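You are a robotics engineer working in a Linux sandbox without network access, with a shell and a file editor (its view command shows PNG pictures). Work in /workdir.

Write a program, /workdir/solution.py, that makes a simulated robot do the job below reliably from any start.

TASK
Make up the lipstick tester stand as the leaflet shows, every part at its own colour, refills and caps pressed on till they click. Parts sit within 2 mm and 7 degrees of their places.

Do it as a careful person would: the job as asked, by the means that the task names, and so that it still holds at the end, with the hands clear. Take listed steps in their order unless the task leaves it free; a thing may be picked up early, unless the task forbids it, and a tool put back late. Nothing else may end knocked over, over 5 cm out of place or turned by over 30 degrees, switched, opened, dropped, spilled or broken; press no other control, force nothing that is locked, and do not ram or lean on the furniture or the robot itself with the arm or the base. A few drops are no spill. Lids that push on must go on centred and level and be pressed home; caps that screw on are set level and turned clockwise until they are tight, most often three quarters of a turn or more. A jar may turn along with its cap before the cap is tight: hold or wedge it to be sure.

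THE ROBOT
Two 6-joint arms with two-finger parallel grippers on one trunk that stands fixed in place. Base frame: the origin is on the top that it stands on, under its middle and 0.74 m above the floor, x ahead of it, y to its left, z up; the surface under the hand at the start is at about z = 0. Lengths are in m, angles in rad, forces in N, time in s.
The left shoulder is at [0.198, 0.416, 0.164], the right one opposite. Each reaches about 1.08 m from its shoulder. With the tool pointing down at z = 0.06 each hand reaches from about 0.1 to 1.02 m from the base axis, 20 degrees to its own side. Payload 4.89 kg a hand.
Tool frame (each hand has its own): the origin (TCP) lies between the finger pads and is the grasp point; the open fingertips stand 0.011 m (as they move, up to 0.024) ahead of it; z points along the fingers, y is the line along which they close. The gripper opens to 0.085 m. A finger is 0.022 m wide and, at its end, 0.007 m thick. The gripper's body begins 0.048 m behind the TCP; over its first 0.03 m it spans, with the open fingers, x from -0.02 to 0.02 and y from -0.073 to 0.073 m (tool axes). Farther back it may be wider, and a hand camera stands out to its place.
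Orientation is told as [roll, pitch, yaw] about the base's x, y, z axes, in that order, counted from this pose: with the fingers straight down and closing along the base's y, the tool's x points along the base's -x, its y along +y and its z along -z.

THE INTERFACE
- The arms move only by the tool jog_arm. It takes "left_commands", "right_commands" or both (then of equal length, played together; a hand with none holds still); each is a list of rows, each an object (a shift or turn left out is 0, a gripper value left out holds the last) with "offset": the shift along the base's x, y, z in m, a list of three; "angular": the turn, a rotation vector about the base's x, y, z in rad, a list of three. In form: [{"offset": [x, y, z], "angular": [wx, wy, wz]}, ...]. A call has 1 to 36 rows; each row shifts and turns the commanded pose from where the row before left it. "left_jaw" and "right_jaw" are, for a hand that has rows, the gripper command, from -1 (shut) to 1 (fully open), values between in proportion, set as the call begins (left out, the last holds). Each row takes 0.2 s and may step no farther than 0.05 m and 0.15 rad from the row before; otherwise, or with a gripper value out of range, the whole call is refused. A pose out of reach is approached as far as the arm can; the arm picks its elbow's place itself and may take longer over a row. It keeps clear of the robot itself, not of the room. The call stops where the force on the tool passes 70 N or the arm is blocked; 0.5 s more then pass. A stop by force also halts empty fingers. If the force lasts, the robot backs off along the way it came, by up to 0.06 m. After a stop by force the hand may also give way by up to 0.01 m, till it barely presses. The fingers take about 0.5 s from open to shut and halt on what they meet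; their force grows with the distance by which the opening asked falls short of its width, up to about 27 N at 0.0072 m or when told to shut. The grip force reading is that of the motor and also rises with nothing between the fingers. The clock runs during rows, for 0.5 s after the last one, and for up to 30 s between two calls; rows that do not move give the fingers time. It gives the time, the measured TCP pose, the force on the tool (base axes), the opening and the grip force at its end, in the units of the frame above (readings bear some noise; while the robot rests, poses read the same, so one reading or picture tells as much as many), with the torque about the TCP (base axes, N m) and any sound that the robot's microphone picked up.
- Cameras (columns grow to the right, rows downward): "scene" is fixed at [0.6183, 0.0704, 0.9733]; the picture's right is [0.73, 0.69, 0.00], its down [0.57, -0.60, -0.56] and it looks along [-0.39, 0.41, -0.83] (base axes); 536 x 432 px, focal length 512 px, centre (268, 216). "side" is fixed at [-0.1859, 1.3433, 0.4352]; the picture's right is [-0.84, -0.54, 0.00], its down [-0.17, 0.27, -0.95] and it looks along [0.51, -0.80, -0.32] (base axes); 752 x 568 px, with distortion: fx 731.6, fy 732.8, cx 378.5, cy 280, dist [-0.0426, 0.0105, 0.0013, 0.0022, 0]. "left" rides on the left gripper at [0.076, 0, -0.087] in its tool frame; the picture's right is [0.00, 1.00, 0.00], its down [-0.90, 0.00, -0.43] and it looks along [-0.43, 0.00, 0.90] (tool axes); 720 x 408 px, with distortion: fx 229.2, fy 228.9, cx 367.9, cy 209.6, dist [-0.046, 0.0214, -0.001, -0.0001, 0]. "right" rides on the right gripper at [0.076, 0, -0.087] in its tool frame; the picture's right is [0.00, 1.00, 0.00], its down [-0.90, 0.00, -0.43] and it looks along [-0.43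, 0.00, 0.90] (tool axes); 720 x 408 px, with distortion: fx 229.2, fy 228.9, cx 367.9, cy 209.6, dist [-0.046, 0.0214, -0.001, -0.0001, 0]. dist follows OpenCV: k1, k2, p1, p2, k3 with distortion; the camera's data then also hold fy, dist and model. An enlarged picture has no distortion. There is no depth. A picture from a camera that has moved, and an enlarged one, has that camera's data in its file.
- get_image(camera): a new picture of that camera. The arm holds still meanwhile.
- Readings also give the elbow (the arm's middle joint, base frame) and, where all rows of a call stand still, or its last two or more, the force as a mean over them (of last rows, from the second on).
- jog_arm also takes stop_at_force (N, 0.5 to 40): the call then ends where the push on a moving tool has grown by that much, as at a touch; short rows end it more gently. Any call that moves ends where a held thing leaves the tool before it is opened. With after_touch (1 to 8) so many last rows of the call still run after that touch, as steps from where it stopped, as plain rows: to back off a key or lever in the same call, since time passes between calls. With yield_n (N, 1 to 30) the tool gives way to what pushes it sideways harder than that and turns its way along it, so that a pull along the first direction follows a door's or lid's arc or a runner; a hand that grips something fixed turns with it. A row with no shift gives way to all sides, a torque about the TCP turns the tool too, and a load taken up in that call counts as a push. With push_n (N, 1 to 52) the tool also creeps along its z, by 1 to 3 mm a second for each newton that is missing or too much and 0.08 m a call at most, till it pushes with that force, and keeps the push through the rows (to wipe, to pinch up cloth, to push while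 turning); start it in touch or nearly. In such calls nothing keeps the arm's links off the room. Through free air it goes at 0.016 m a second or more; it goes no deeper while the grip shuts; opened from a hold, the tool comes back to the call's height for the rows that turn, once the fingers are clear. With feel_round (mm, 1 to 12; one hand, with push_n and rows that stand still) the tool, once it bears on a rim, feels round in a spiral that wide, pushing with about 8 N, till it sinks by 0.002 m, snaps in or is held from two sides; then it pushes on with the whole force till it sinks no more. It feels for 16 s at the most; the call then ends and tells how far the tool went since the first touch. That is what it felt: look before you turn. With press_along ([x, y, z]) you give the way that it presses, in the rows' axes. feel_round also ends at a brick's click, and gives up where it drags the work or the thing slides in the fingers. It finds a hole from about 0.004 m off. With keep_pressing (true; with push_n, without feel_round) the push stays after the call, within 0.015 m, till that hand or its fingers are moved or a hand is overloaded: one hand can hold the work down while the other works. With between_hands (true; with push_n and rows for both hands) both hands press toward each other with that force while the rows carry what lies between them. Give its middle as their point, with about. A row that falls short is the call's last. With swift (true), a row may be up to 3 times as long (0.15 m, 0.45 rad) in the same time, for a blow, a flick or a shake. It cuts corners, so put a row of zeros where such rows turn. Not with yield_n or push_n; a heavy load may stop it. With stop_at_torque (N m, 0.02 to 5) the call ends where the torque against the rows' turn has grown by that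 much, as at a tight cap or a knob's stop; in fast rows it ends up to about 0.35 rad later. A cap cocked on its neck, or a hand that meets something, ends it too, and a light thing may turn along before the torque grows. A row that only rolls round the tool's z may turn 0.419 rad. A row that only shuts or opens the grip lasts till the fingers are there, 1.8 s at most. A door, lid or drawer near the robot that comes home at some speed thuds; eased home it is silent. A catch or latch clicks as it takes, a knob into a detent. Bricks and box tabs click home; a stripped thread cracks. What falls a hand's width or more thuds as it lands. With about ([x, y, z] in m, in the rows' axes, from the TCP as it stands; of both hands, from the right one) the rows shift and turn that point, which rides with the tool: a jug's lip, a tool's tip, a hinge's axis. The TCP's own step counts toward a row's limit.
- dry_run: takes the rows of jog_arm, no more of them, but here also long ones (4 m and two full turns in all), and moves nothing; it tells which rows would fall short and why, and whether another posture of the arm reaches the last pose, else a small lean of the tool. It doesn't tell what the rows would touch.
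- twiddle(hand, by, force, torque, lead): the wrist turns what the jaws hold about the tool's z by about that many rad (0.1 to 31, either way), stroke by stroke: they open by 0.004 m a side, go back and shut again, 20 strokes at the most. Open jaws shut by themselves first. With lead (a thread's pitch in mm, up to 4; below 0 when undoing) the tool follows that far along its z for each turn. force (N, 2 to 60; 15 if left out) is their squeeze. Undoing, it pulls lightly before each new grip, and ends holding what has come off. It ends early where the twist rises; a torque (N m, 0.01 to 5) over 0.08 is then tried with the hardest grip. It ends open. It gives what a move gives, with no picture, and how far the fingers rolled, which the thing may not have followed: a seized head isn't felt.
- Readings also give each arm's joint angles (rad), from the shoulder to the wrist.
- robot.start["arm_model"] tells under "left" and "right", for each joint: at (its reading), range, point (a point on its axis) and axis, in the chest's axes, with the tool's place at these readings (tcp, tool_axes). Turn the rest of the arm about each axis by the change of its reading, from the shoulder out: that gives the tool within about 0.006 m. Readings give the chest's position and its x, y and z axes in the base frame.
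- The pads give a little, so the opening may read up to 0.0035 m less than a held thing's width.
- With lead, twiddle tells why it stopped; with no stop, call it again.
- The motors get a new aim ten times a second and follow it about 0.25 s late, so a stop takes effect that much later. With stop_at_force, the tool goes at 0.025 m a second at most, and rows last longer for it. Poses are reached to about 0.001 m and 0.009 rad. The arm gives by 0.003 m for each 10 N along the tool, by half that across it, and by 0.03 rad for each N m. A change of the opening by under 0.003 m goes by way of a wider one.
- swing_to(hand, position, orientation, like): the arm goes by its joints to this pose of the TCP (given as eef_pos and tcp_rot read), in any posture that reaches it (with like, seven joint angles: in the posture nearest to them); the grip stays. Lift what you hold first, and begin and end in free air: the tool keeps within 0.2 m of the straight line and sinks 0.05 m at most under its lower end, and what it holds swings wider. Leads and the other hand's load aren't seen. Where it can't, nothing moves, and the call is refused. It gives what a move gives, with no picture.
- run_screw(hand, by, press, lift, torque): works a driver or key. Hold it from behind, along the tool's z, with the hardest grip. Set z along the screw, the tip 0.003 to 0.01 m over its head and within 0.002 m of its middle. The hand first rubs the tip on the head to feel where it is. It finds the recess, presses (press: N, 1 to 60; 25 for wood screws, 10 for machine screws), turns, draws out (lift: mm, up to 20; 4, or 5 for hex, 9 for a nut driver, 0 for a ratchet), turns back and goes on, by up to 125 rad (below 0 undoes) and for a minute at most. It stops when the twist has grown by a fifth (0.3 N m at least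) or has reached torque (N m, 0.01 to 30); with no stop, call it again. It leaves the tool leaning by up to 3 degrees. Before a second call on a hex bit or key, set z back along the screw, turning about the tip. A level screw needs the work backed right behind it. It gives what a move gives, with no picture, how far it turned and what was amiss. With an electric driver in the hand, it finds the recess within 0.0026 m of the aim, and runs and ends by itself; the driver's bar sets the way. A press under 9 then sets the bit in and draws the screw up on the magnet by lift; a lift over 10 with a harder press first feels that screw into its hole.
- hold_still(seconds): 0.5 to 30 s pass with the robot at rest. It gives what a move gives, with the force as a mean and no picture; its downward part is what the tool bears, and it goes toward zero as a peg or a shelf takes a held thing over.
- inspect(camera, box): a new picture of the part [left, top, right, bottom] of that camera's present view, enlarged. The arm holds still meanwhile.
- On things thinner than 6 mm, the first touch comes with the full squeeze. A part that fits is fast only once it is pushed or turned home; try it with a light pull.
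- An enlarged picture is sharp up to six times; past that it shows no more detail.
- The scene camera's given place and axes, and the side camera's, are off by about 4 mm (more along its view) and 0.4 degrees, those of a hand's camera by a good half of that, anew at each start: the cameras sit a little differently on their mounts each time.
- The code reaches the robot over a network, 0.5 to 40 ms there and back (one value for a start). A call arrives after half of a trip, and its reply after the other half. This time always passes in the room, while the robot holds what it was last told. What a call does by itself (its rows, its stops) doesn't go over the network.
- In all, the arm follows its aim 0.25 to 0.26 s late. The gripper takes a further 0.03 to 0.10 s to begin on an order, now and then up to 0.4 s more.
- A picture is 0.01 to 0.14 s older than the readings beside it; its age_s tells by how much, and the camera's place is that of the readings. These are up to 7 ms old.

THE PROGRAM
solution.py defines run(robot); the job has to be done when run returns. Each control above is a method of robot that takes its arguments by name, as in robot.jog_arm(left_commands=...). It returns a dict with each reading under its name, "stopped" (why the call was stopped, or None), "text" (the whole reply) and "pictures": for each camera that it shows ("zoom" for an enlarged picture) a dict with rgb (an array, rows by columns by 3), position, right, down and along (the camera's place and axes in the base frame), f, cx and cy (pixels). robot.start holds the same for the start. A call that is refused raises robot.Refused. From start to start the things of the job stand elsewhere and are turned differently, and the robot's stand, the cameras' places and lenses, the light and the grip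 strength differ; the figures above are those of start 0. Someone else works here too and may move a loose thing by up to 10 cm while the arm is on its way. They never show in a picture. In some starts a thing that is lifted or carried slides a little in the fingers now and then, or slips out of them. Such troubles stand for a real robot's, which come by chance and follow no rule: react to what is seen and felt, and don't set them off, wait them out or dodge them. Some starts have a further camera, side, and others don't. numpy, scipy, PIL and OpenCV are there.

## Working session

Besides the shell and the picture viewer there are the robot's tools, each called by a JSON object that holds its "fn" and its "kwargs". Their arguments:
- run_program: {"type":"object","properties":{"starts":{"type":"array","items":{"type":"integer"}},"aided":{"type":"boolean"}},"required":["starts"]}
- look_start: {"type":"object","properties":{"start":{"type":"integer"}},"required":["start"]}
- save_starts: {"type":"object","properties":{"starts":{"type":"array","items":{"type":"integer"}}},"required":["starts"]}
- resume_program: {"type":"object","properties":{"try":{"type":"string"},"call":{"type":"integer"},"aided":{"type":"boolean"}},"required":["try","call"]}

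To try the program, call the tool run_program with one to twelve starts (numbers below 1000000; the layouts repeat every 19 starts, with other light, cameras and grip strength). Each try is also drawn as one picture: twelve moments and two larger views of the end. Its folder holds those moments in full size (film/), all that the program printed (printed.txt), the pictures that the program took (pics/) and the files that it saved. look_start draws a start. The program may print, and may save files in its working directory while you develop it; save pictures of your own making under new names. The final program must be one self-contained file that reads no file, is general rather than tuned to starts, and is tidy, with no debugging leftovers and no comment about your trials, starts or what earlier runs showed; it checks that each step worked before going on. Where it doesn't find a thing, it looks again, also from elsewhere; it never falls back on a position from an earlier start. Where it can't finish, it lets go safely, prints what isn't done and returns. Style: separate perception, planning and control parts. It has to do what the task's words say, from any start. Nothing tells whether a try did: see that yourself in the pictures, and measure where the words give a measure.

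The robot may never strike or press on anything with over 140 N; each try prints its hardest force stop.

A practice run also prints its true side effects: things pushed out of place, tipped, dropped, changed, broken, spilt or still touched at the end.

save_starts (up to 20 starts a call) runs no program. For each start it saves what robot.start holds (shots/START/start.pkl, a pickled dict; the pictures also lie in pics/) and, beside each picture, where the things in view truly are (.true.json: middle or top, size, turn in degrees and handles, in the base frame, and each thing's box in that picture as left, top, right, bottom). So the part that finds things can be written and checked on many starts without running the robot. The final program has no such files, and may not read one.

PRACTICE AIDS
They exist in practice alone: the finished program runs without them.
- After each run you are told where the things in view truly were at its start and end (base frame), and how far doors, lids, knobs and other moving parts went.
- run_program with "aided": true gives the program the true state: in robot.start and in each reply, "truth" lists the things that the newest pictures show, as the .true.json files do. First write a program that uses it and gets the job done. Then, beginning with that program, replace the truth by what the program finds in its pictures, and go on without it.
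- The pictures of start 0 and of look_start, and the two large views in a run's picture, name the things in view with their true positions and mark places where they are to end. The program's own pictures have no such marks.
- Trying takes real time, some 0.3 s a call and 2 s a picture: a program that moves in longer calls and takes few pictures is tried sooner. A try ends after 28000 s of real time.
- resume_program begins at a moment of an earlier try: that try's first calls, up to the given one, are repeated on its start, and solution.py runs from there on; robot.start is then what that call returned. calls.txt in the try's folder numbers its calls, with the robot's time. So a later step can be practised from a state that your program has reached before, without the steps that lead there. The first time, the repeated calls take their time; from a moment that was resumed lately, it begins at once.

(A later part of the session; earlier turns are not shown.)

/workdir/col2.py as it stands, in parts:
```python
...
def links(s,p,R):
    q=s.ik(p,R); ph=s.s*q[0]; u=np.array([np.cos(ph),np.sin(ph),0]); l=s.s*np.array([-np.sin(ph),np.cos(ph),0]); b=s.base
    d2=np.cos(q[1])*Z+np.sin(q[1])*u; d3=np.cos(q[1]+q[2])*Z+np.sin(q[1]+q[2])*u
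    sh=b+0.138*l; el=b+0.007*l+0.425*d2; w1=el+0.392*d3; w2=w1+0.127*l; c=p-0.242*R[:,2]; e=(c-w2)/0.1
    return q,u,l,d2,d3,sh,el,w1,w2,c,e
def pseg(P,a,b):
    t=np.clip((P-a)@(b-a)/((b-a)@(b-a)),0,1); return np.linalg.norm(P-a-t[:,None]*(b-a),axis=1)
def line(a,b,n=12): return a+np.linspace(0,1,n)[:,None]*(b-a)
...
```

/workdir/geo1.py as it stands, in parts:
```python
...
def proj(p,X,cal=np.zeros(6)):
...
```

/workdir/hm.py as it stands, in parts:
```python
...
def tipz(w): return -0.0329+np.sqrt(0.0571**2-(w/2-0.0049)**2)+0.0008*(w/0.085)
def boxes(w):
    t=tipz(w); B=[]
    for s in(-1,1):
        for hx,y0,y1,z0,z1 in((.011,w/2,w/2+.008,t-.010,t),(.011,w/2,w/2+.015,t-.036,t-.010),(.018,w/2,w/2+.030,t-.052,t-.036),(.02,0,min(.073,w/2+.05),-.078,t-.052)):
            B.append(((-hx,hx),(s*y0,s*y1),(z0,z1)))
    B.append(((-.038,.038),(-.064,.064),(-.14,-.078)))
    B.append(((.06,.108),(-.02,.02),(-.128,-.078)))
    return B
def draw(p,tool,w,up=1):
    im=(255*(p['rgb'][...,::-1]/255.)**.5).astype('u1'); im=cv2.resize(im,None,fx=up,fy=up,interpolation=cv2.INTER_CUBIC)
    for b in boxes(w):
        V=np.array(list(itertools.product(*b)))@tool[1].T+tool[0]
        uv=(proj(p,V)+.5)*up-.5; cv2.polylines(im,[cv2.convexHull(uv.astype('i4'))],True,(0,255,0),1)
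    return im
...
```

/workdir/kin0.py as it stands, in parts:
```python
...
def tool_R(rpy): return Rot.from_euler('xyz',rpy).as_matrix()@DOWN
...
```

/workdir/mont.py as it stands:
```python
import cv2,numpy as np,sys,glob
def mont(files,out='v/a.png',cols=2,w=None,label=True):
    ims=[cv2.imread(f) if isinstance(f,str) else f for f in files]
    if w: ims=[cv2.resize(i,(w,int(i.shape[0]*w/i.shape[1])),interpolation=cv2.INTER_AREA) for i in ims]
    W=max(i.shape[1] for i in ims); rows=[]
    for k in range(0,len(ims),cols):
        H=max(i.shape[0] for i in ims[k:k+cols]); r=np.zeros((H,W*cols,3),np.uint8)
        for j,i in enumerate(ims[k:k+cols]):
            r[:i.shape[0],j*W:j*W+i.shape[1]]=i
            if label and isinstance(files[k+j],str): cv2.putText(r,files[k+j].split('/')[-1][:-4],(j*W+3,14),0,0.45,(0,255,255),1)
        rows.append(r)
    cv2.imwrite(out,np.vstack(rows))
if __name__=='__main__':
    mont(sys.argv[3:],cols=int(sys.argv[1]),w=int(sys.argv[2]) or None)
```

View /workdir/v/a.png

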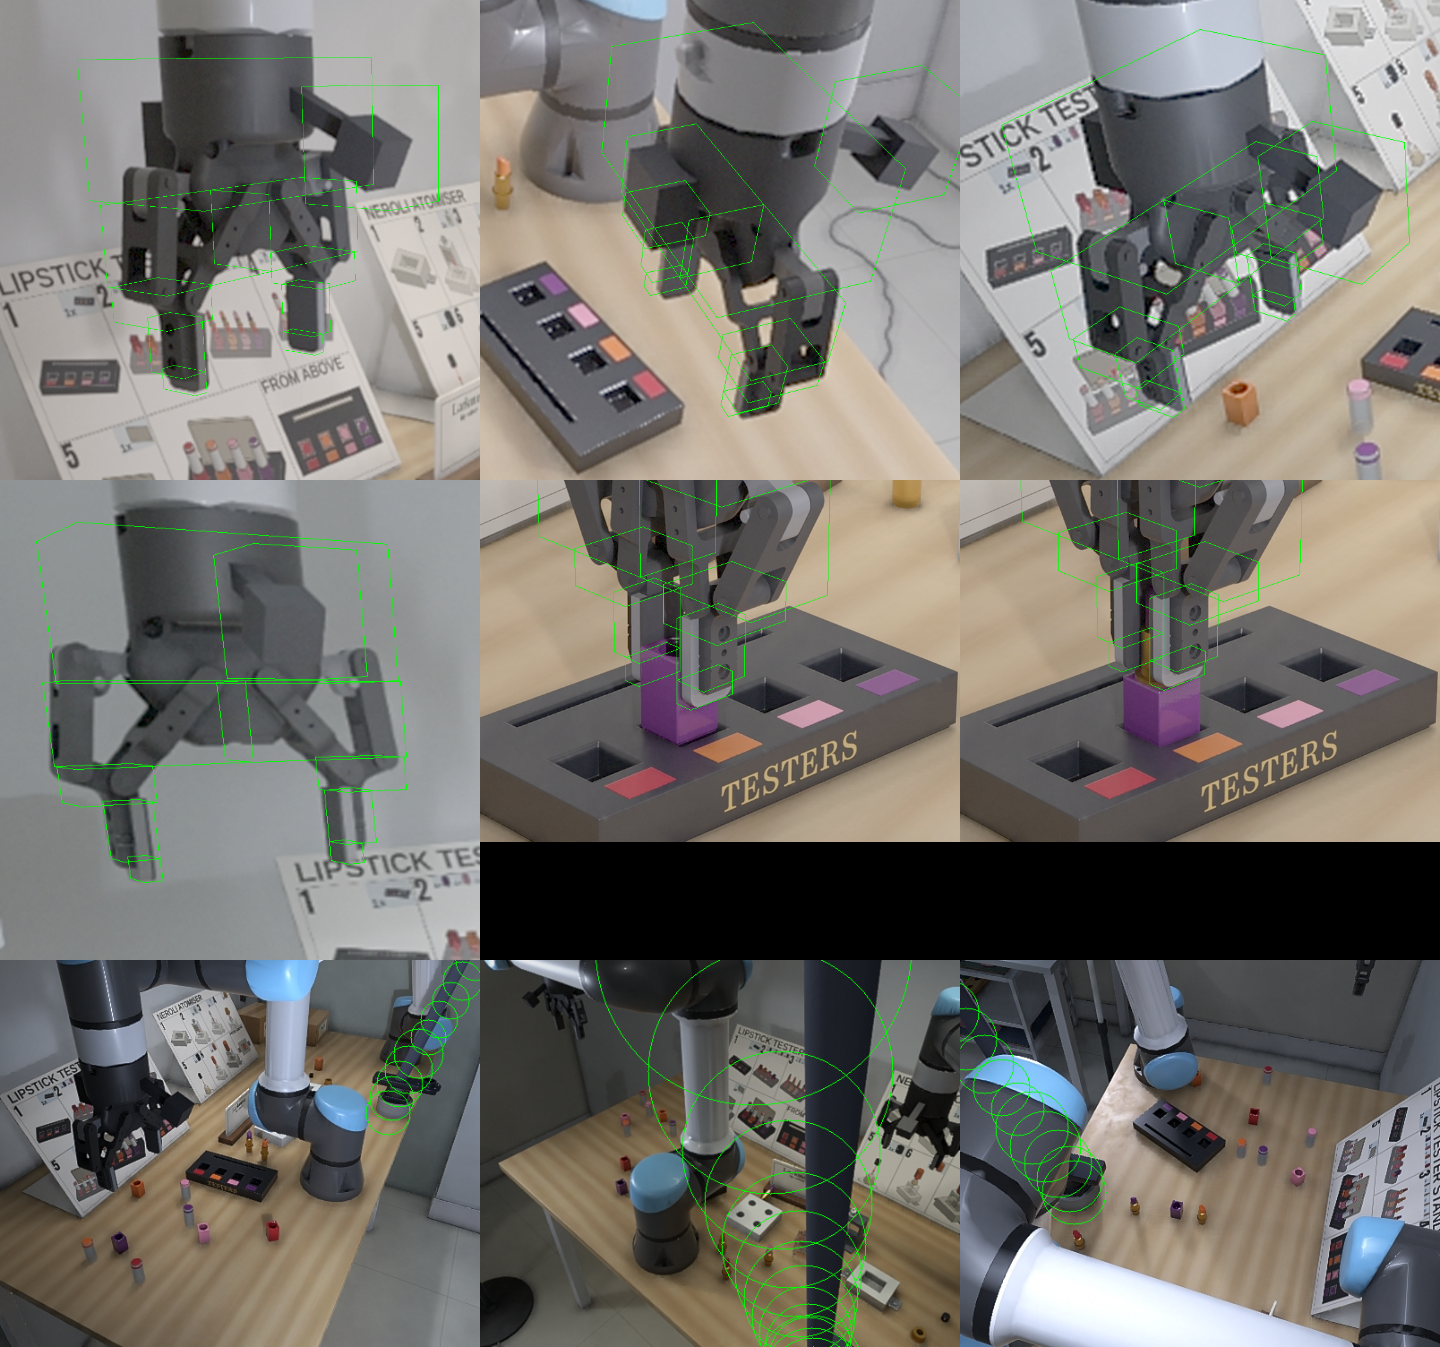

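```bash
cd /workdir; sed -i 's/B.append(((.06,.108),(-.02,.02),(-.128,-.078)))/B.append(((.064,.102),(-.014,.014),(-.118,-.080))); B.append(((-.072,-.03),(-.024,.024),(-.125,-.082)))/; s/B.append(((-.038,.038),(-.064,.064),(-.14,-.078)))/B.append(((-.038,.038),(-.038,.038),(-.14,-.078)));B.append(((-.015,.015),(-.069,.069),(-.092,-.078)))/' hm.py
cat > hm2.py <<'E'
from hm import *
import hm
ims=[]
b0=hm.boxes
hm.boxes=lambda w:b0(w)[-2:]
for s,c in((3,'scene'),(17,'scene'),(15,'scene'),(9,'side'),(8,'side'),(7,'side'),(3,'side'),(14,'side')):
    st=pickle.load(open(f'shots/{s}/start.pkl','rb'))
    p=st['pictures'][c]; tool=(np.array(st['left_eef_pos']),tool_R(st['left_tcp_rot']))
    uv=proj(p,tool[0]+Z*0.08); sc=p['f']/np.linalg.norm(tool[0]-p['position']); h=int(sc*0.125)
    im=draw(p,tool,0.085,3); u,v=(uv*3).astype(int); x=im[max(0,v-3*h):max(1,v+3*h),max(0,u-3*h):u+3*h]
    if x.size: ims.append(cv2.resize(x,(360,360)))
mont(ims,cols=4)
E
python3 hm2.py
cat > col3.py <<'E'
from col2 import *
from hm import boxes,tipz
import itertools
def cloud(bs): return np.concatenate([np.array(list(itertools.product(*[np.linspace(a,b,3) for a,b in bx]))) for bx in bs])
F=[]
for d in S:
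    if d['hand']!='left' or d['why']!="robot's body": continue
    q,u,l,d2,d3,sh,el,w1,w2,c,e=links(L,d['p'],d['R']); p=d['p'];R=d['R']; w=d['w']; B=boxes(w); b=L.base
    G=dict(tip=cloud([B[i] for i in(0,1,4,5)]),kn=cloud([B[i] for i in(2,3,6,7,9)]),cam=cloud([B[10]]),box=cloud([B[11]]))
    G={k:v@R.T+p for k,v in G.items()}
    G['body']=line(p-0.14*R[:,2],p-0.09*R[:,2]);G['w3']=line(c-0.02*R[:,2],c+0.1*R[:,2]);G['w2']=line(w2-0.02*e,w2+0.1*e);G['w1']=line(w1-0.02*l,w1+0.12*l);G['fore']=line(el+.2*d3,el+.39*d3)
    d['G']=G; d['seg']=dict(sh=(sh-0.1*l,sh+0.02*l),up=(sh,sh+.4*d2)); d['tilt']=np.degrees(np.arccos(-R[2,2])); F.append(d)
rad=dict(tip=0,kn=0,cam=0,box=0,body=.038,w3=.04,w2=.04,w1=.04,fore=.038)
for z0 in (0.063,):
  res=collections.defaultdict(list)
  for d in F:
    seg=dict(d['seg'],col=(L.base+Z*(z0-.164),L.base+Z*.02)); r=dict(sh=.06,up=.05,col=.06)
    c=sorted((pseg(P,*s).min()-rad[k]-r[j]-(0.012 if k in('tip','kn','cam','box') and 0 else 0)+(0.012 if k=='cam' else 0),k,j) for k,P in d['G'].items() for j,s in seg.items())
    res[c[0][1:]].append(c[0][0])
  for k,v in sorted(res.items()): print(k,len(v),np.percentile(v,[0,10,50,90,100]))
E
python3 col3.py
```

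```text
('box', 'sh') 18 [0.008  0.0086 0.0117 0.0355 0.0359]
('cam', 'col') 3 [0.0308 0.0311 0.0323 0.0402 0.0421]
('cam', 'sh') 147 [0.0009 0.0111 0.0238 0.0338 0.0422]
('kn', 'col') 10 [0.0148 0.023  0.039  0.0419 0.0434]
('kn', 'sh') 113 [-0.001   0.0123  0.0223  0.0292  0.0375]
('tip', 'col') 77 [0.0079 0.0204 0.0398 0.0456 0.0493]
('tip', 'sh') 20 [0.003  0.0059 0.0195 0.0247 0.0274]
('w1', 'col') 10 [0.0364 0.0372 0.0379 0.0383 0.0384]
('w2', 'up') 42 [0.0316 0.0321 0.0344 0.0383 0.039 ]/workdir/col3.py:12: RuntimeWarning: invalid value encountered in arccos
  d['G']=G; d['seg']=dict(sh=(sh-0.1*l,sh+0.02*l),up=(sh,sh+.4*d2)); d['tilt']=np.degrees(np.arccos(-R[2,2])); F.append(d)
```

View /workdir/v/a.png

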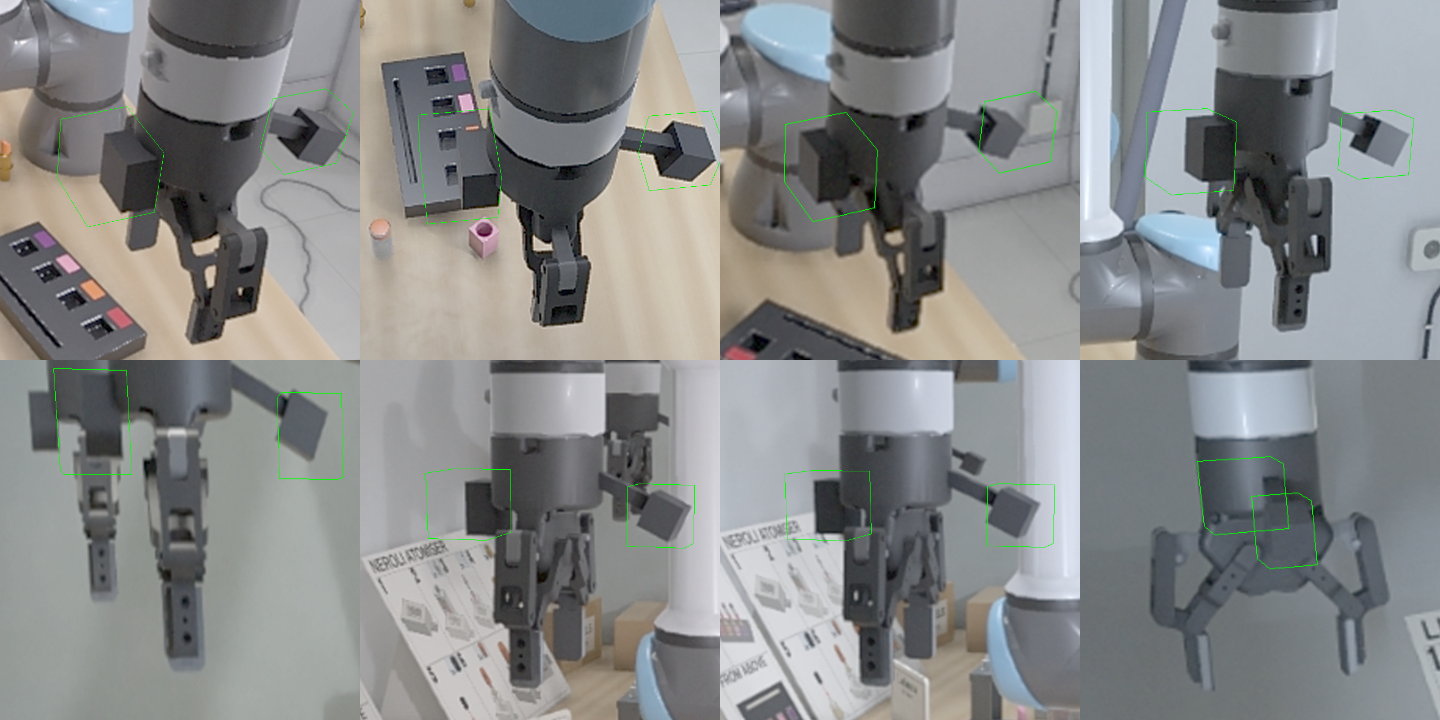

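```bash
cd /workdir; cat > col4.py <<'E'
from col2 import *
from hm import tipz
import warnings; warnings.simplefilter('ignore')
F=[d for d in S if d['hand']=='left' and d['why']=="robot's body"]
p=np.array([d['p'] for d in F]);R=np.array([d['R'] for d in F]);w=np.array([d['w'] for d in F])
K=[links(L,d['p'],d['R']) for d in F]
ok=np.array([np.isfinite(k[0]).all() for k in K]); p,R,w=p[ok],R[ok],w[ok]; K=[k for k,o in zip(K,ok) if o]
q,u,l,d2,d3,sh,el,w1,w2,c,e=[np.array([k[i] for k in K]) for i in range(11)]
b=L.base+0*p; t=tipz(w)
def ps(P,a,bb):
    d=bb-a; s=np.clip(((P-a)*d).sum(-1)/(d*d).sum(-1),0,1); return np.linalg.norm(P-a-s[:,None]*d,axis=1)
def T(x,y,z): return p+R[:,:,0]*np.reshape(x,(-1,1))+R[:,:,1]*np.reshape(y,(-1,1))+R[:,:,2]*np.reshape(z,(-1,1))
par=dict(ty=.004,tz=.008,tr=.012,py=.008,pz=.03,pr=.015,ky=.02,kz=.055,kr=.018,cx=.08,cz=-.1,cr=.015,z0=.063,rc=.085,l0=.1,l1=.02,rs=.085,ru=.08,rb=.04,r2=.048,r1=.05,rbase=.08,oy=.05,oz=-.08,orr=.02)
names=list(par); x0=np.array(list(par.values()))
def clear(x,detail=False):
    v=dict(zip(names,x)); H=[]
    for s in(-1,1):
        H+=[('tip',T(0,s*(w/2+v['ty']),t-v['tz']),v['tr']),('pad',T(0,s*(w/2+v['py']),t-v['pz']),v['pr']),('kn',T(0,s*(w/2+v['ky']),t-v['kz']),v['kr']),('out',T(0,s*v['oy'],v['oz']),v['orr'])]
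    H+=[('cam',T(v['cx'],0,v['cz']),v['cr'])]+[('body',T(0,0,z),v['rb']) for z in(-.1,-.14,-.18,-.22)]+[('w2',w2+k*e,v['r2']) for k in(-.02,.02,.06,.1)]+[('w1',w1+k*l,v['r1']) for k in(-.02,.03,.08)]
    C=[('col',b+Z*(v['z0']-.164),b+Z*.02,v['rc']),('sh',sh-v['l0']*l,sh+v['l1']*l,v['rs']),('up',sh,sh+.4*d2,v['ru']),('base',b-Z*.164,b-Z*.12,v['rbase'])]
    Dm=np.array([ps(P,a,bb)-r-r2 for _,P,r in H for _,a,bb,r2 in C])
    if detail: N=[(h[0],c[0]) for h in H for c in C]; return Dm.min(0),[N[i] for i in Dm.argmin(0)]
    return Dm.min(0)
best=None; rng=np.random.default_rng(0)
for it in range(12):
    s=least_squares(lambda x:np.r_[clear(x),0.15*(x-x0)],x0+rng.normal(0,.006,len(x0))*(it>0),loss='soft_l1',f_scale=0.002)
    if best is None or s.cost<best.cost: best=s
print(dict(zip(names,best.x.round(4).tolist()))); r,N=clear(best.x,True)
for k in sorted(set(N)):
    v=r[[n==k for n in N]]; print(k,len(v),np.percentile(v,[0,10,50,90,100]))
E
python3 col4.py
```

```text
{'ty': -0.0028, 'tz': -0.0035, 'tr': 0.0024, 'py': 0.0024, 'pz': 0.0161, 'pr': 0.0135, 'ky': 0.0134, 'kz': 0.0579, 'kr': 0.0221, 'cx': 0.0788, 'cz': -0.1052, 'cr': 0.0201, 'z0': 0.063, 'rc': 0.0863, 'l0': 0.1, 'l1': 0.02, 'rs': 0.0687, 'ru': 0.089, 'rb': 0.0551, 'r2': 0.0337, 'r1': 0.0527, 'rbase': 0.1023, 'oy': 0.0398, 'oz': -0.0797, 'orr': 0.0289}
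('body', 'up') 12 [-0.0074 -0.0048  0.0004  0.003   0.0034]
('cam', 'col') 4 [0.0014 0.002  0.0038 0.0051 0.0055]
('cam', 'sh') 4 [-0.0016 -0.0016 -0.0009  0.0003  0.0007]
('cam', 'up') 93 [-0.0042 -0.0026 -0.0001  0.002   0.0041]
('kn', 'sh') 2 [0.0004 0.0006 0.0015 0.0024 0.0026]
('kn', 'up') 55 [-0.0042 -0.0019 -0.0003  0.0024  0.0169]
('out', 'up') 24 [-0.0024 -0.0013 -0.      0.0016  0.0024]
('pad', 'base') 50 [-0.0132 -0.0068  0.0004  0.0044  0.0069]
('pad', 'col') 18 [-0.0048 -0.0038 -0.0011  0.0018  0.005 ]
('pad', 'sh') 2 [-0.0005 -0.0004  0.      0.0004  0.0005]
('pad', 'up') 15 [-0.0021 -0.0013  0.0011  0.0031  0.0041]
('tip', 'base') 72 [-0.0218 -0.0108 -0.0002  0.0041  0.0063]
('tip', 'col') 6 [-0.0026 -0.0022  0.0012  0.0056  0.0065]
('w1', 'col') 61 [-0.002  -0.0009 -0.0001  0.001   0.0027]
('w2', 'up') 22 [-0.0011 -0.0009 -0.0003  0.0013  0.0024]
```

```bash
cd /workdir && ls -la && cat kin_core.py && cat exp_head.py && ls runs runs/* | head -60
```

```text
total 100
drwxr-xr-x  7 agent agent 4096 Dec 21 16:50 .
drwxr-xr-x 22 root  root  4096 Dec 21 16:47 ..
-rw-r--r--  1 agent agent 1751 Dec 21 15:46 col1.py
-rw-r--r--  1 agent agent 2515 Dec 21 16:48 col2.py
-rw-r--r--  1 agent agent 1382 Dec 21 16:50 col3.py
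-rw-r--r--  1 agent agent 2209 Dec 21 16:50 col4.py
-rw-r--r--  1 agent agent 2701 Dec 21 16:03 e1.py
-rw-r--r--  1 agent agent 1965 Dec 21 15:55 e2.py
-rw-r--r--  1 agent agent 1388 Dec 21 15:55 exp_head.py
-rw-r--r--  1 agent agent 1813 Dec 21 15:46 geo1.py
-rw-r--r--  1 agent agent  932 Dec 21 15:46 geo2.py
-rw-r--r--  1 agent agent 2281 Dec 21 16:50 hm.py
-rw-r--r--  1 agent agent  592 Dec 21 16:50 hm2.py
-rw-r--r--  1 agent agent 2930 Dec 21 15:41 kin0.py
-rw-r--r--  1 agent agent 1861 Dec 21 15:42 kin_core.py
-rw-r--r--  1 agent agent  806 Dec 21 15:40 mont.py
-rw-r--r--  1 agent agent 1786 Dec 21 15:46 obs.pkl
drwxr-xr-x  2 agent agent 4096 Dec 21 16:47 pics
drwxr-xr-x  8 agent agent 4096 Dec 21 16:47 runs
drwxr-xr-x 21 agent agent 4096 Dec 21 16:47 shots
-rw-r--r--  1 agent agent 5950 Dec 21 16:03 solution.py
drwxr-xr-x  3 agent agent 4096 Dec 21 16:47 start0
-rw-r--r--  1 agent agent  648 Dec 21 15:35 t1.py
drwxr-xr-x  2 agent agent 4096 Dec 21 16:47 v
import numpy as np
from scipy.spatial.transform import Rotation as Rot
DOWN=np.diag([-1.,1,-1])
Z=np.array([0,0,1.])
def rv(v): return Rot.from_rotvec(v).as_matrix()
def unit(v): return v/np.linalg.norm(v,axis=-1,keepdims=True)
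def wrap(a): return (a+np.pi)%(2*np.pi)-np.pi
def tool_R(rpy): return Rot.from_euler('xyz',rpy).as_matrix()@DOWN
class Arm:
    def __init__(s,hand,start):
        m=start['arm_model'][hand]; s.hand=hand
        k=[0,1,3,4,5,6]
        P=np.array(m['point'])[k]+np.array(start['chest position']); A=np.array(m['axis'])[k]
        s.lim=np.array(m['range'])[k]; s.s=np.sign(A[0,2]); s.base=P[0]
        l=s.s*A[1]
        s.sh=(P[1]-P[0])@l; s.fo=(P[2]-P[0])@l; s.wo=(P[4]-P[0])@l
        flat=lambda v: np.linalg.norm(v-(v@l)*l)
        s.l1=flat(P[2]-P[1]); s.l2=flat(P[3]-P[2])
        tcp=np.array(m['tcp'])+np.array(start['chest position']); tz=np.array(m['tool_axes'])[2]
        s.l3=abs((tcp-P[4])@A[4]); s.l4=(tcp-P[4])@tz
    def ik(s,p,R,flip=1):
        tz=R[...,2]; c=p-s.l4*tz-s.base
        r=np.hypot(c[...,0],c[...,1])
        with np.errstate(invalid='ignore'):
            ph=np.arctan2(c[...,1],c[...,0])-s.s*np.arcsin(s.wo/r)
            u=np.stack([np.cos(ph),np.sin(ph),0*ph],-1); n=np.stack([-np.sin(ph),np.cos(ph),0*ph],-1)
            e=flip*unit(np.cross(tz,n))
            w=c-s.l3*e; d=(w*u).sum(-1); h=w[...,2]
            q3=np.arccos((d*d+h*h-s.l1**2-s.l2**2)/(2*s.l1*s.l2))
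        q2=np.arctan2(d,h)-np.arctan2(s.l2*np.sin(q3),s.l1+s.l2*np.cos(q3))
        a=np.arctan2(-e[...,2],(e*u).sum(-1))
        q4=wrap(q2+q3-a-1.8)+1.8
        dn=np.cross(n,e)
        q5=np.pi/2+np.arctan2(s.s*-(tz*n).sum(-1)*1,(tz*dn).sum(-1))
        q5=wrap(q5)
        x=-R[...,0]; side=np.cross(e,tz)
        q6=s.s*-np.arctan2((x*side).sum(-1),(x*e).sum(-1))
        return np.stack([s.s*wrap(ph),q2,q3,q4,q5,q6],-1)
import cv2,pickle,re
class Bot:
    def __init__(s,robot):
        s.r=robot; s.last=robot.start; s.arm={h:Arm(h,robot.start) for h in ('left','right')}
        s.cmd={h:s.pose(h) for h in ('left','right')}; s.pics=[]
    def pose(s,h): return np.array(s.last[h+'_eef_pos']),tool_R(s.last[h+'_tcp_rot'])
    def go(s,h,p,R=None,step=0.048,rest=0,**k):
        p0,R0=s.pose(h); R=s.cmd[h][1] if R is None else R; p=np.array(p,float)
        d=p-p0; w=Rot.from_matrix(R@R0.T).as_rotvec()
        n=int(min(36,max(1,np.ceil(np.linalg.norm(d)/step),np.ceil(np.linalg.norm(w)/0.145))))
        s.last=s.r.jog_arm(**{h+'_commands':[dict(offset=list(d/n),angular=list(w/n))]*n+[{}]*rest},**k)
        s.cmd[h]=(p,R)
        return s.last
    def shot(s,h,box=None,tag=''):
        r=s.r.get_image(camera=h) if box is None else s.r.inspect(camera=h,box=[int(b) for b in box])
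        p=dict(r['pictures'][h if box is None else 'zoom']); p['tag']=tag; p['hand']=h
        if h in s.cmd: p['tool']=s.pose(h)
        s.pics.append(p); return p
    def say(s,h,t=''):
        L=s.last
        print(t,L['time'],L[h+'_eef_pos'],L[h+'_tcp_rot'],'F',L[h+'_force'],'T',L[h+'_torque'],'w',L[h+'_gripper_width'],L[h+'_gripper_force'],L['stopped'],{k:v for k,v in L.items() if not re.match('left_|right_|chest|left joints|right joints|time|text|pictures|stopped|truth',k)})
def yawR(a): return rv(Z*a)@DOWN
runs:
002_start0
003_start0
005_start0
006_start0
007_start0
008_start0

runs/002_start0:
calls.txt
film.png
printed.txt
solution.py

runs/003_start0:
calls.txt
film.png
printed.txt
solution.py

runs/005_start0:
calls.txt
dry.pkl
film.png
pics.pkl
printed.txt
solution.py

runs/006_start0:
calls.txt
film.png
pics.pkl
printed.txt
solution.py

runs/007_start0:
calls.txt
film.png
pics.pkl
printed.txt
solution.py

runs/008_start0:
calls.txt
dry.pkl
film.png
pics.pkl
printed.txt
solution.py
```

```bash
cd /workdir && cat geo1.py && cat t1.py && cat mont.py && cat hm.py && cat col4.py && cat e1.py
```

```text
import pickle,numpy as np,cv2
from kin_core import *
from scipy.optimize import least_squares
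np.set_printoptions(precision=4,suppress=True,linewidth=160)
P=pickle.load(open('runs/005_start0/pics.pkl','rb'))
def proj(p,X,cal=np.zeros(6)):
    R=np.array([p['right'],p['down'],p['along']]).T
    U,_,V=np.linalg.svd(R);R=U@V
    t=p['position']+R@cal[:3]; R=R@rv(cal[3:])
    c=(X-t)@R; x=c[...,0]/c[...,2]; y=c[...,1]/c[...,2]
    if 'dist' in p:
        k1,k2,p1,p2,k3=p['dist']; r2=x*x+y*y; g=1+k1*r2+k2*r2*r2+k3*r2**3
        x,y=x*g+2*p1*x*y+p2*(r2+2*x*x),y*g+p1*(r2+2*y*y)+2*p2*x*y
    return np.stack([p['f']*x+p['cx'],p.get('fy',p['f'])*y+p['cy']],-1)
def ortho(p,pose,cal,z=0.026,res=0.0002,ext=(0.11,0.06),off=0):
    xs=np.arange(-ext[0],ext[0],res)+res/2;ys=-(np.arange(-ext[1],ext[1],res)+res/2)
    X,Y=np.meshgrid(xs,ys); Q=np.stack([X,Y,0*X+z],-1)@rv(Z*pose[2]).T+[pose[0],pose[1],0]
    uv=proj(p,Q,cal).astype('f4')-off
    return cv2.remap(p['rgb'],uv[...,0],uv[...,1],cv2.INTER_CUBIC),X,Y
if __name__=='__main__':
    pose=np.array([0.293,0.58,np.radians(-105)]); obs=[]
    for i,p in enumerate(P):
        o,X,Y=ortho(p,pose,np.zeros(6)); f=o.astype(float); ch=f.max(-1)-f.min(-1)
        for k,cx in enumerate([-0.0675,-0.0225,0.0225,0.0675]):
            w=(abs(X-cx)<0.02)&(Y<-0.022)&(Y>-0.0475)
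            core=(abs(X-cx)<0.006)&(abs(Y+0.038)<0.003)
            if f[w].sum(-1).min()<3: continue
            c=np.median(f[core],0); a=np.clip(ch/(c.max()-c.min()),0,1)
            if c.max()-c.min()<25: continue
            m=(a>0.5)&w
            loc=np.array([X[m].mean(),Y[m].mean(),0.026]); 
            print(i,k,loc,np.sqrt(12*X[m].var()),np.sqrt(12*Y[m].var()))
            obs.append((i,k,proj(p,rv(Z*pose[2])@loc+[pose[0],pose[1],0])))
    pickle.dump(obs,open('obs.pkl','wb'))
import json,glob,pickle,numpy as np,cv2
for s in range(19):
    th={}
    for f in sorted(glob.glob(f'shots/{s}/pics/*.true.json')):
        for t in json.load(open(f))['things']: th[t['name']]=t
    st=pickle.load(open(f'shots/{s}/start.pkl','rb'))
    print('==',s,st['left_eef_pos'],st['right_eef_pos'],list(st['pictures']), st['pictures']['scene']['position'], st['pictures']['scene']['rgb'].shape, st['pictures']['left']['f'])
    print('; '.join(f"{n.replace(' lipstick','').replace('-topped','')} {t['centre'][0]:.2f},{t['centre'][1]:.2f},{t['centre'][2]:.3f} y{t['yaw']:.0f}"+(f" T{t['tilt']}" if t['tilt'] else '') for n,t in th.items()))
import cv2,numpy as np,sys,glob
def mont(files,out='v/a.png',cols=2,w=None,label=True):
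    ims=[cv2.imread(f) if isinstance(f,str) else f for f in files]
    if w: ims=[cv2.resize(i,(w,int(i.shape[0]*w/i.shape[1])),interpolation=cv2.INTER_AREA) for i in ims]
    W=max(i.shape[1] for i in ims); rows=[]
    for k in range(0,len(ims),cols):
        H=max(i.shape[0] for i in ims[k:k+cols]); r=np.zeros((H,W*cols,3),np.uint8)
        for j,i in enumerate(ims[k:k+cols]):
            r[:i.shape[0],j*W:j*W+i.shape[1]]=i
            if label and isinstance(files[k+j],str): cv2.putText(r,files[k+j].split('/')[-1][:-4],(j*W+3,14),0,0.45,(0,255,255),1)
        rows.append(r)
    cv2.imwrite(out,np.vstack(rows))
if __name__=='__main__':
    mont(sys.argv[3:],cols=int(sys.argv[1]),w=int(sys.argv[2]) or None)
from geo1 import proj
from kin_core import *
import pickle,cv2,itertools
from mont import mont
def tipz(w): return -0.0329+np.sqrt(0.0571**2-(w/2-0.0049)**2)+0.0008*(w/0.085)
def boxes(w):
    t=tipz(w); B=[]
    for s in(-1,1):
        for hx,y0,y1,z0,z1 in((.011,w/2,w/2+.008,t-.010,t),(.011,w/2,w/2+.015,t-.036,t-.010),(.018,w/2,w/2+.030,t-.052,t-.036),(.02,0,min(.073,w/2+.05),-.078,t-.052)):
            B.append(((-hx,hx),(s*y0,s*y1),(z0,z1)))
    B.append(((-.038,.038),(-.038,.038),(-.14,-.078)));B.append(((-.015,.015),(-.069,.069),(-.092,-.078)))
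    B.append(((.064,.102),(-.014,.014),(-.118,-.080))); B.append(((-.072,-.03),(-.024,.024),(-.125,-.082)))
    return B
def draw(p,tool,w,up=1):
    im=(255*(p['rgb'][...,::-1]/255.)**.5).astype('u1'); im=cv2.resize(im,None,fx=up,fy=up,interpolation=cv2.INTER_CUBIC)
    for b in boxes(w):
        V=np.array(list(itertools.product(*b)))@tool[1].T+tool[0]
        uv=(proj(p,V)+.5)*up-.5; cv2.polylines(im,[cv2.convexHull(uv.astype('i4'))],True,(0,255,0),1)
    return im
if __name__=='__main__':
    ims=[]
    for s in (0,3,9,2):
        st=pickle.load(open(f'shots/{s}/start.pkl','rb'))
        for c in ('side','scene'):
            p=st['pictures'][c]; tool=(np.array(st['left_eef_pos']),tool_R(st['left_tcp_rot']))
            uv=proj(p,tool[0]+Z*0.06); sc=p['f']/np.linalg.norm(tool[0]-p['position']); h=int(sc*0.13)
            if (s,c) not in((0,'side'),(3,'scene'),(9,'scene'),(2,'side')): continue
            im=draw(p,tool,0.085,3); u,v=(uv*3).astype(int); ims.append(cv2.resize(im[max(0,v-3*h):v+3*h,max(0,u-3*h):u+3*h],(480,480)))
    P=pickle.load(open('runs/007_start0/pics.pkl','rb'))
    for i,w in((2,.0223),(6,.016)):
        ims.append(cv2.resize(draw(P[i],(np.array([[0.2872,0.6060,0.0681],[0.288,0.606,0.0755]][i>2]),rv(Z*1.312)@DOWN),w),(480,362)))
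    for s in (9,12,1):
        st=pickle.load(open(f'shots/{s}/start.pkl','rb'));p=st['pictures']['scene']; im=p['rgb'][...,::-1].copy()
        for z in np.arange(0,0.8,0.05):
            X=np.array([-0.3*max(0,z-0.05),0,z]); d=(X-p['position'])@p['along']
            if d>0.1: cv2.circle(im,tuple(proj(p,X).astype(int).tolist()),int(p['f']*(0.05 if z>.2 else .07)/d),(0,255,0),1)
        ims.append(cv2.resize(im,(480,387)))
    mont(ims,cols=3)
from col2 import *
from hm import tipz
import warnings; warnings.simplefilter('ignore')
F=[d for d in S if d['hand']=='left' and d['why']=="robot's body"]
p=np.array([d['p'] for d in F]);R=np.array([d['R'] for d in F]);w=np.array([d['w'] for d in F])
K=[links(L,d['p'],d['R']) for d in F]
ok=np.array([np.isfinite(k[0]).all() for k in K]); p,R,w=p[ok],R[ok],w[ok]; K=[k for k,o in zip(K,ok) if o]
q,u,l,d2,d3,sh,el,w1,w2,c,e=[np.array([k[i] for k in K]) for i in range(11)]
b=L.base+0*p; t=tipz(w)
def ps(P,a,bb):
    d=bb-a; s=np.clip(((P-a)*d).sum(-1)/(d*d).sum(-1),0,1); return np.linalg.norm(P-a-s[:,None]*d,axis=1)
def T(x,y,z): return p+R[:,:,0]*np.reshape(x,(-1,1))+R[:,:,1]*np.reshape(y,(-1,1))+R[:,:,2]*np.reshape(z,(-1,1))
par=dict(ty=.004,tz=.008,tr=.012,py=.008,pz=.03,pr=.015,ky=.02,kz=.055,kr=.018,cx=.08,cz=-.1,cr=.015,z0=.063,rc=.085,l0=.1,l1=.02,rs=.085,ru=.08,rb=.04,r2=.048,r1=.05,rbase=.08,oy=.05,oz=-.08,orr=.02)
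names=list(par); x0=np.array(list(par.values()))
def clear(x,detail=False):
    v=dict(zip(names,x)); H=[]
    for s in(-1,1):
        H+=[('tip',T(0,s*(w/2+v['ty']),t-v['tz']),v['tr']),('pad',T(0,s*(w/2+v['py']),t-v['pz']),v['pr']),('kn',T(0,s*(w/2+v['ky']),t-v['kz']),v['kr']),('out',T(0,s*v['oy'],v['oz']),v['orr'])]
    H+=[('cam',T(v['cx'],0,v['cz']),v['cr'])]+[('body',T(0,0,z),v['rb']) for z in(-.1,-.14,-.18,-.22)]+[('w2',w2+k*e,v['r2']) for k in(-.02,.02,.06,.1)]+[('w1',w1+k*l,v['r1']) for k in(-.02,.03,.08)]
    C=[('col',b+Z*(v['z0']-.164),b+Z*.02,v['rc']),('sh',sh-v['l0']*l,sh+v['l1']*l,v['rs']),('up',sh,sh+.4*d2,v['ru']),('base',b-Z*.164,b-Z*.12,v['rbase'])]
    Dm=np.array([ps(P,a,bb)-r-r2 for _,P,r in H for _,a,bb,r2 in C])
    if detail: N=[(h[0],c[0]) for h in H for c in C]; return Dm.min(0),[N[i] for i in Dm.argmin(0)]
    return Dm.min(0)
best=None; rng=np.random.default_rng(0)
for it in range(12):
    s=least_squares(lambda x:np.r_[clear(x),0.15*(x-x0)],x0+rng.normal(0,.006,len(x0))*(it>0),loss='soft_l1',f_scale=0.002)
    if best is None or s.cost<best.cost: best=s
print(dict(zip(names,best.x.round(4).tolist()))); r,N=clear(best.x,True)
for k in sorted(set(N)):
    v=r[[n==k for n in N]]; print(k,len(v),np.percentile(v,[0,10,50,90,100]))
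def run(robot):
    b=Bot(robot); rng=np.random.default_rng(1); L=b.arm['left']
    base=np.array([0.06,0.42,0]); out=[]
    b.go('right',[0.40,-0.2,0.35],DOWN); b.go('right',[0.36,-0.6,0.35],DOWN,right_jaw=0.032/0.0425-1)
    b.go('left',[0.42,0.6,0.25],DOWN)
    def save(): pickle.dump(out,open('dry.pkl','wb'))
    for w,n in ((0.032,170),(0.018,40)):
        b.last=robot.jog_arm(left_commands=[{}]*2,left_jaw=w/0.0425-1)
        p0,R0=b.pose('left'); az=0.46; rad=np.array([np.cos(az),np.sin(az),0])
        for i in range(n):
            if i%3:
                z=rng.uniform(0.025,0.06); ta=az+rng.uniform(-.9,.9); tilt=rng.uniform(0.4,1.15); yaw=ta
            else:
                z=rng.uniform(0.045,0.12); ta=az+rng.uniform(-1.3,1.3); tilt=rng.choice([0,0.15,0.3]); yaw=ta+rng.choice([0,np.pi]) if tilt else az+rng.uniform(-1.5,4)
            if yaw>az+3.3: yaw-=2*np.pi
            T=rv(tilt*np.array([-np.sin(ta),np.cos(ta),0])); a=base+0.38*rad+Z*0.25
            rows=[dict(offset=list(a-p0),angular=[0,0,float(yaw)]),dict(offset=[0,0,z-0.25],angular=list(Rot.from_matrix(T).as_rotvec())),dict(offset=list(-0.32*rad))]
            r=robot.dry_run(left_commands=rows)
            out.append(dict(hand='left',w=w,end=base+0.06*rad+Z*z,rad=rad,R=T@rv(Z*yaw)@R0,text=r['text']))
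    save()
    p0,R0=b.pose('left')
    for i in range(50):
        ang=rng.uniform(-0.6,1.9); rad=np.array([np.cos(ang),np.sin(ang),0]); z=rng.choice([0.04,0.12,0.22]); yaw=rng.uniform(-2.5,1)
        a=0.3*rad; a[0]=max(a[0],0.02); rad=unit(a)
        if a[1]>0.2: a=a*0.2/a[1]
        mid=np.array([0.4,0.15,0.25])
        rows=[dict(offset=list(mid-p0),angular=[0,0,float(yaw)]),dict(offset=list(a+Z*z-mid)),dict(offset=list(-a))]
        out.append(dict(hand='pole',w=0.018,end=Z*z,rad=rad,R=rv(Z*yaw)@R0,text=robot.dry_run(left_commands=rows)['text']))
    save()
    b.go('left',[0.25,0.2,0.3],yawR(0)); b.shot('scene'); b.shot('side',[500,0,752,400]); b.shot('left');b.shot('side')
    b.go('left',[0.42,0.6,0.3],yawR(0.5));b.go('left',[0.1,0.8,0.3],yawR(1.5)); b.go('left',[-0.1,0.75,0.3],yawR(2)); b.say('left'); b.shot('scene')
    b.go('right',[0.4,0.1,0.25],DOWN); p0,R0=b.pose('right'); q=b.last['left_joint angles']
    for i in range(50):
        az=rng.uniform(-1.9,-0.2); rad=np.array([np.cos(az),np.sin(az),0]); z=0.045; yaw=rng.uniform(-0.5,3); 
        a=base+0.25*rad+Z*z
        rows=[dict(offset=list(a-p0),angular=[0,0,float(yaw)]),dict(offset=[0,0,0]),dict(offset=list(-0.19*rad))]
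        out.append(dict(hand='right',w=0.032,q=q,end=base+0.06*rad+Z*z,rad=rad,R=rv(Z*yaw)@R0,text=robot.dry_run(right_commands=rows)['text']))
    save()
    pickle.dump(b.pics,open('pics.pkl','wb'))
```

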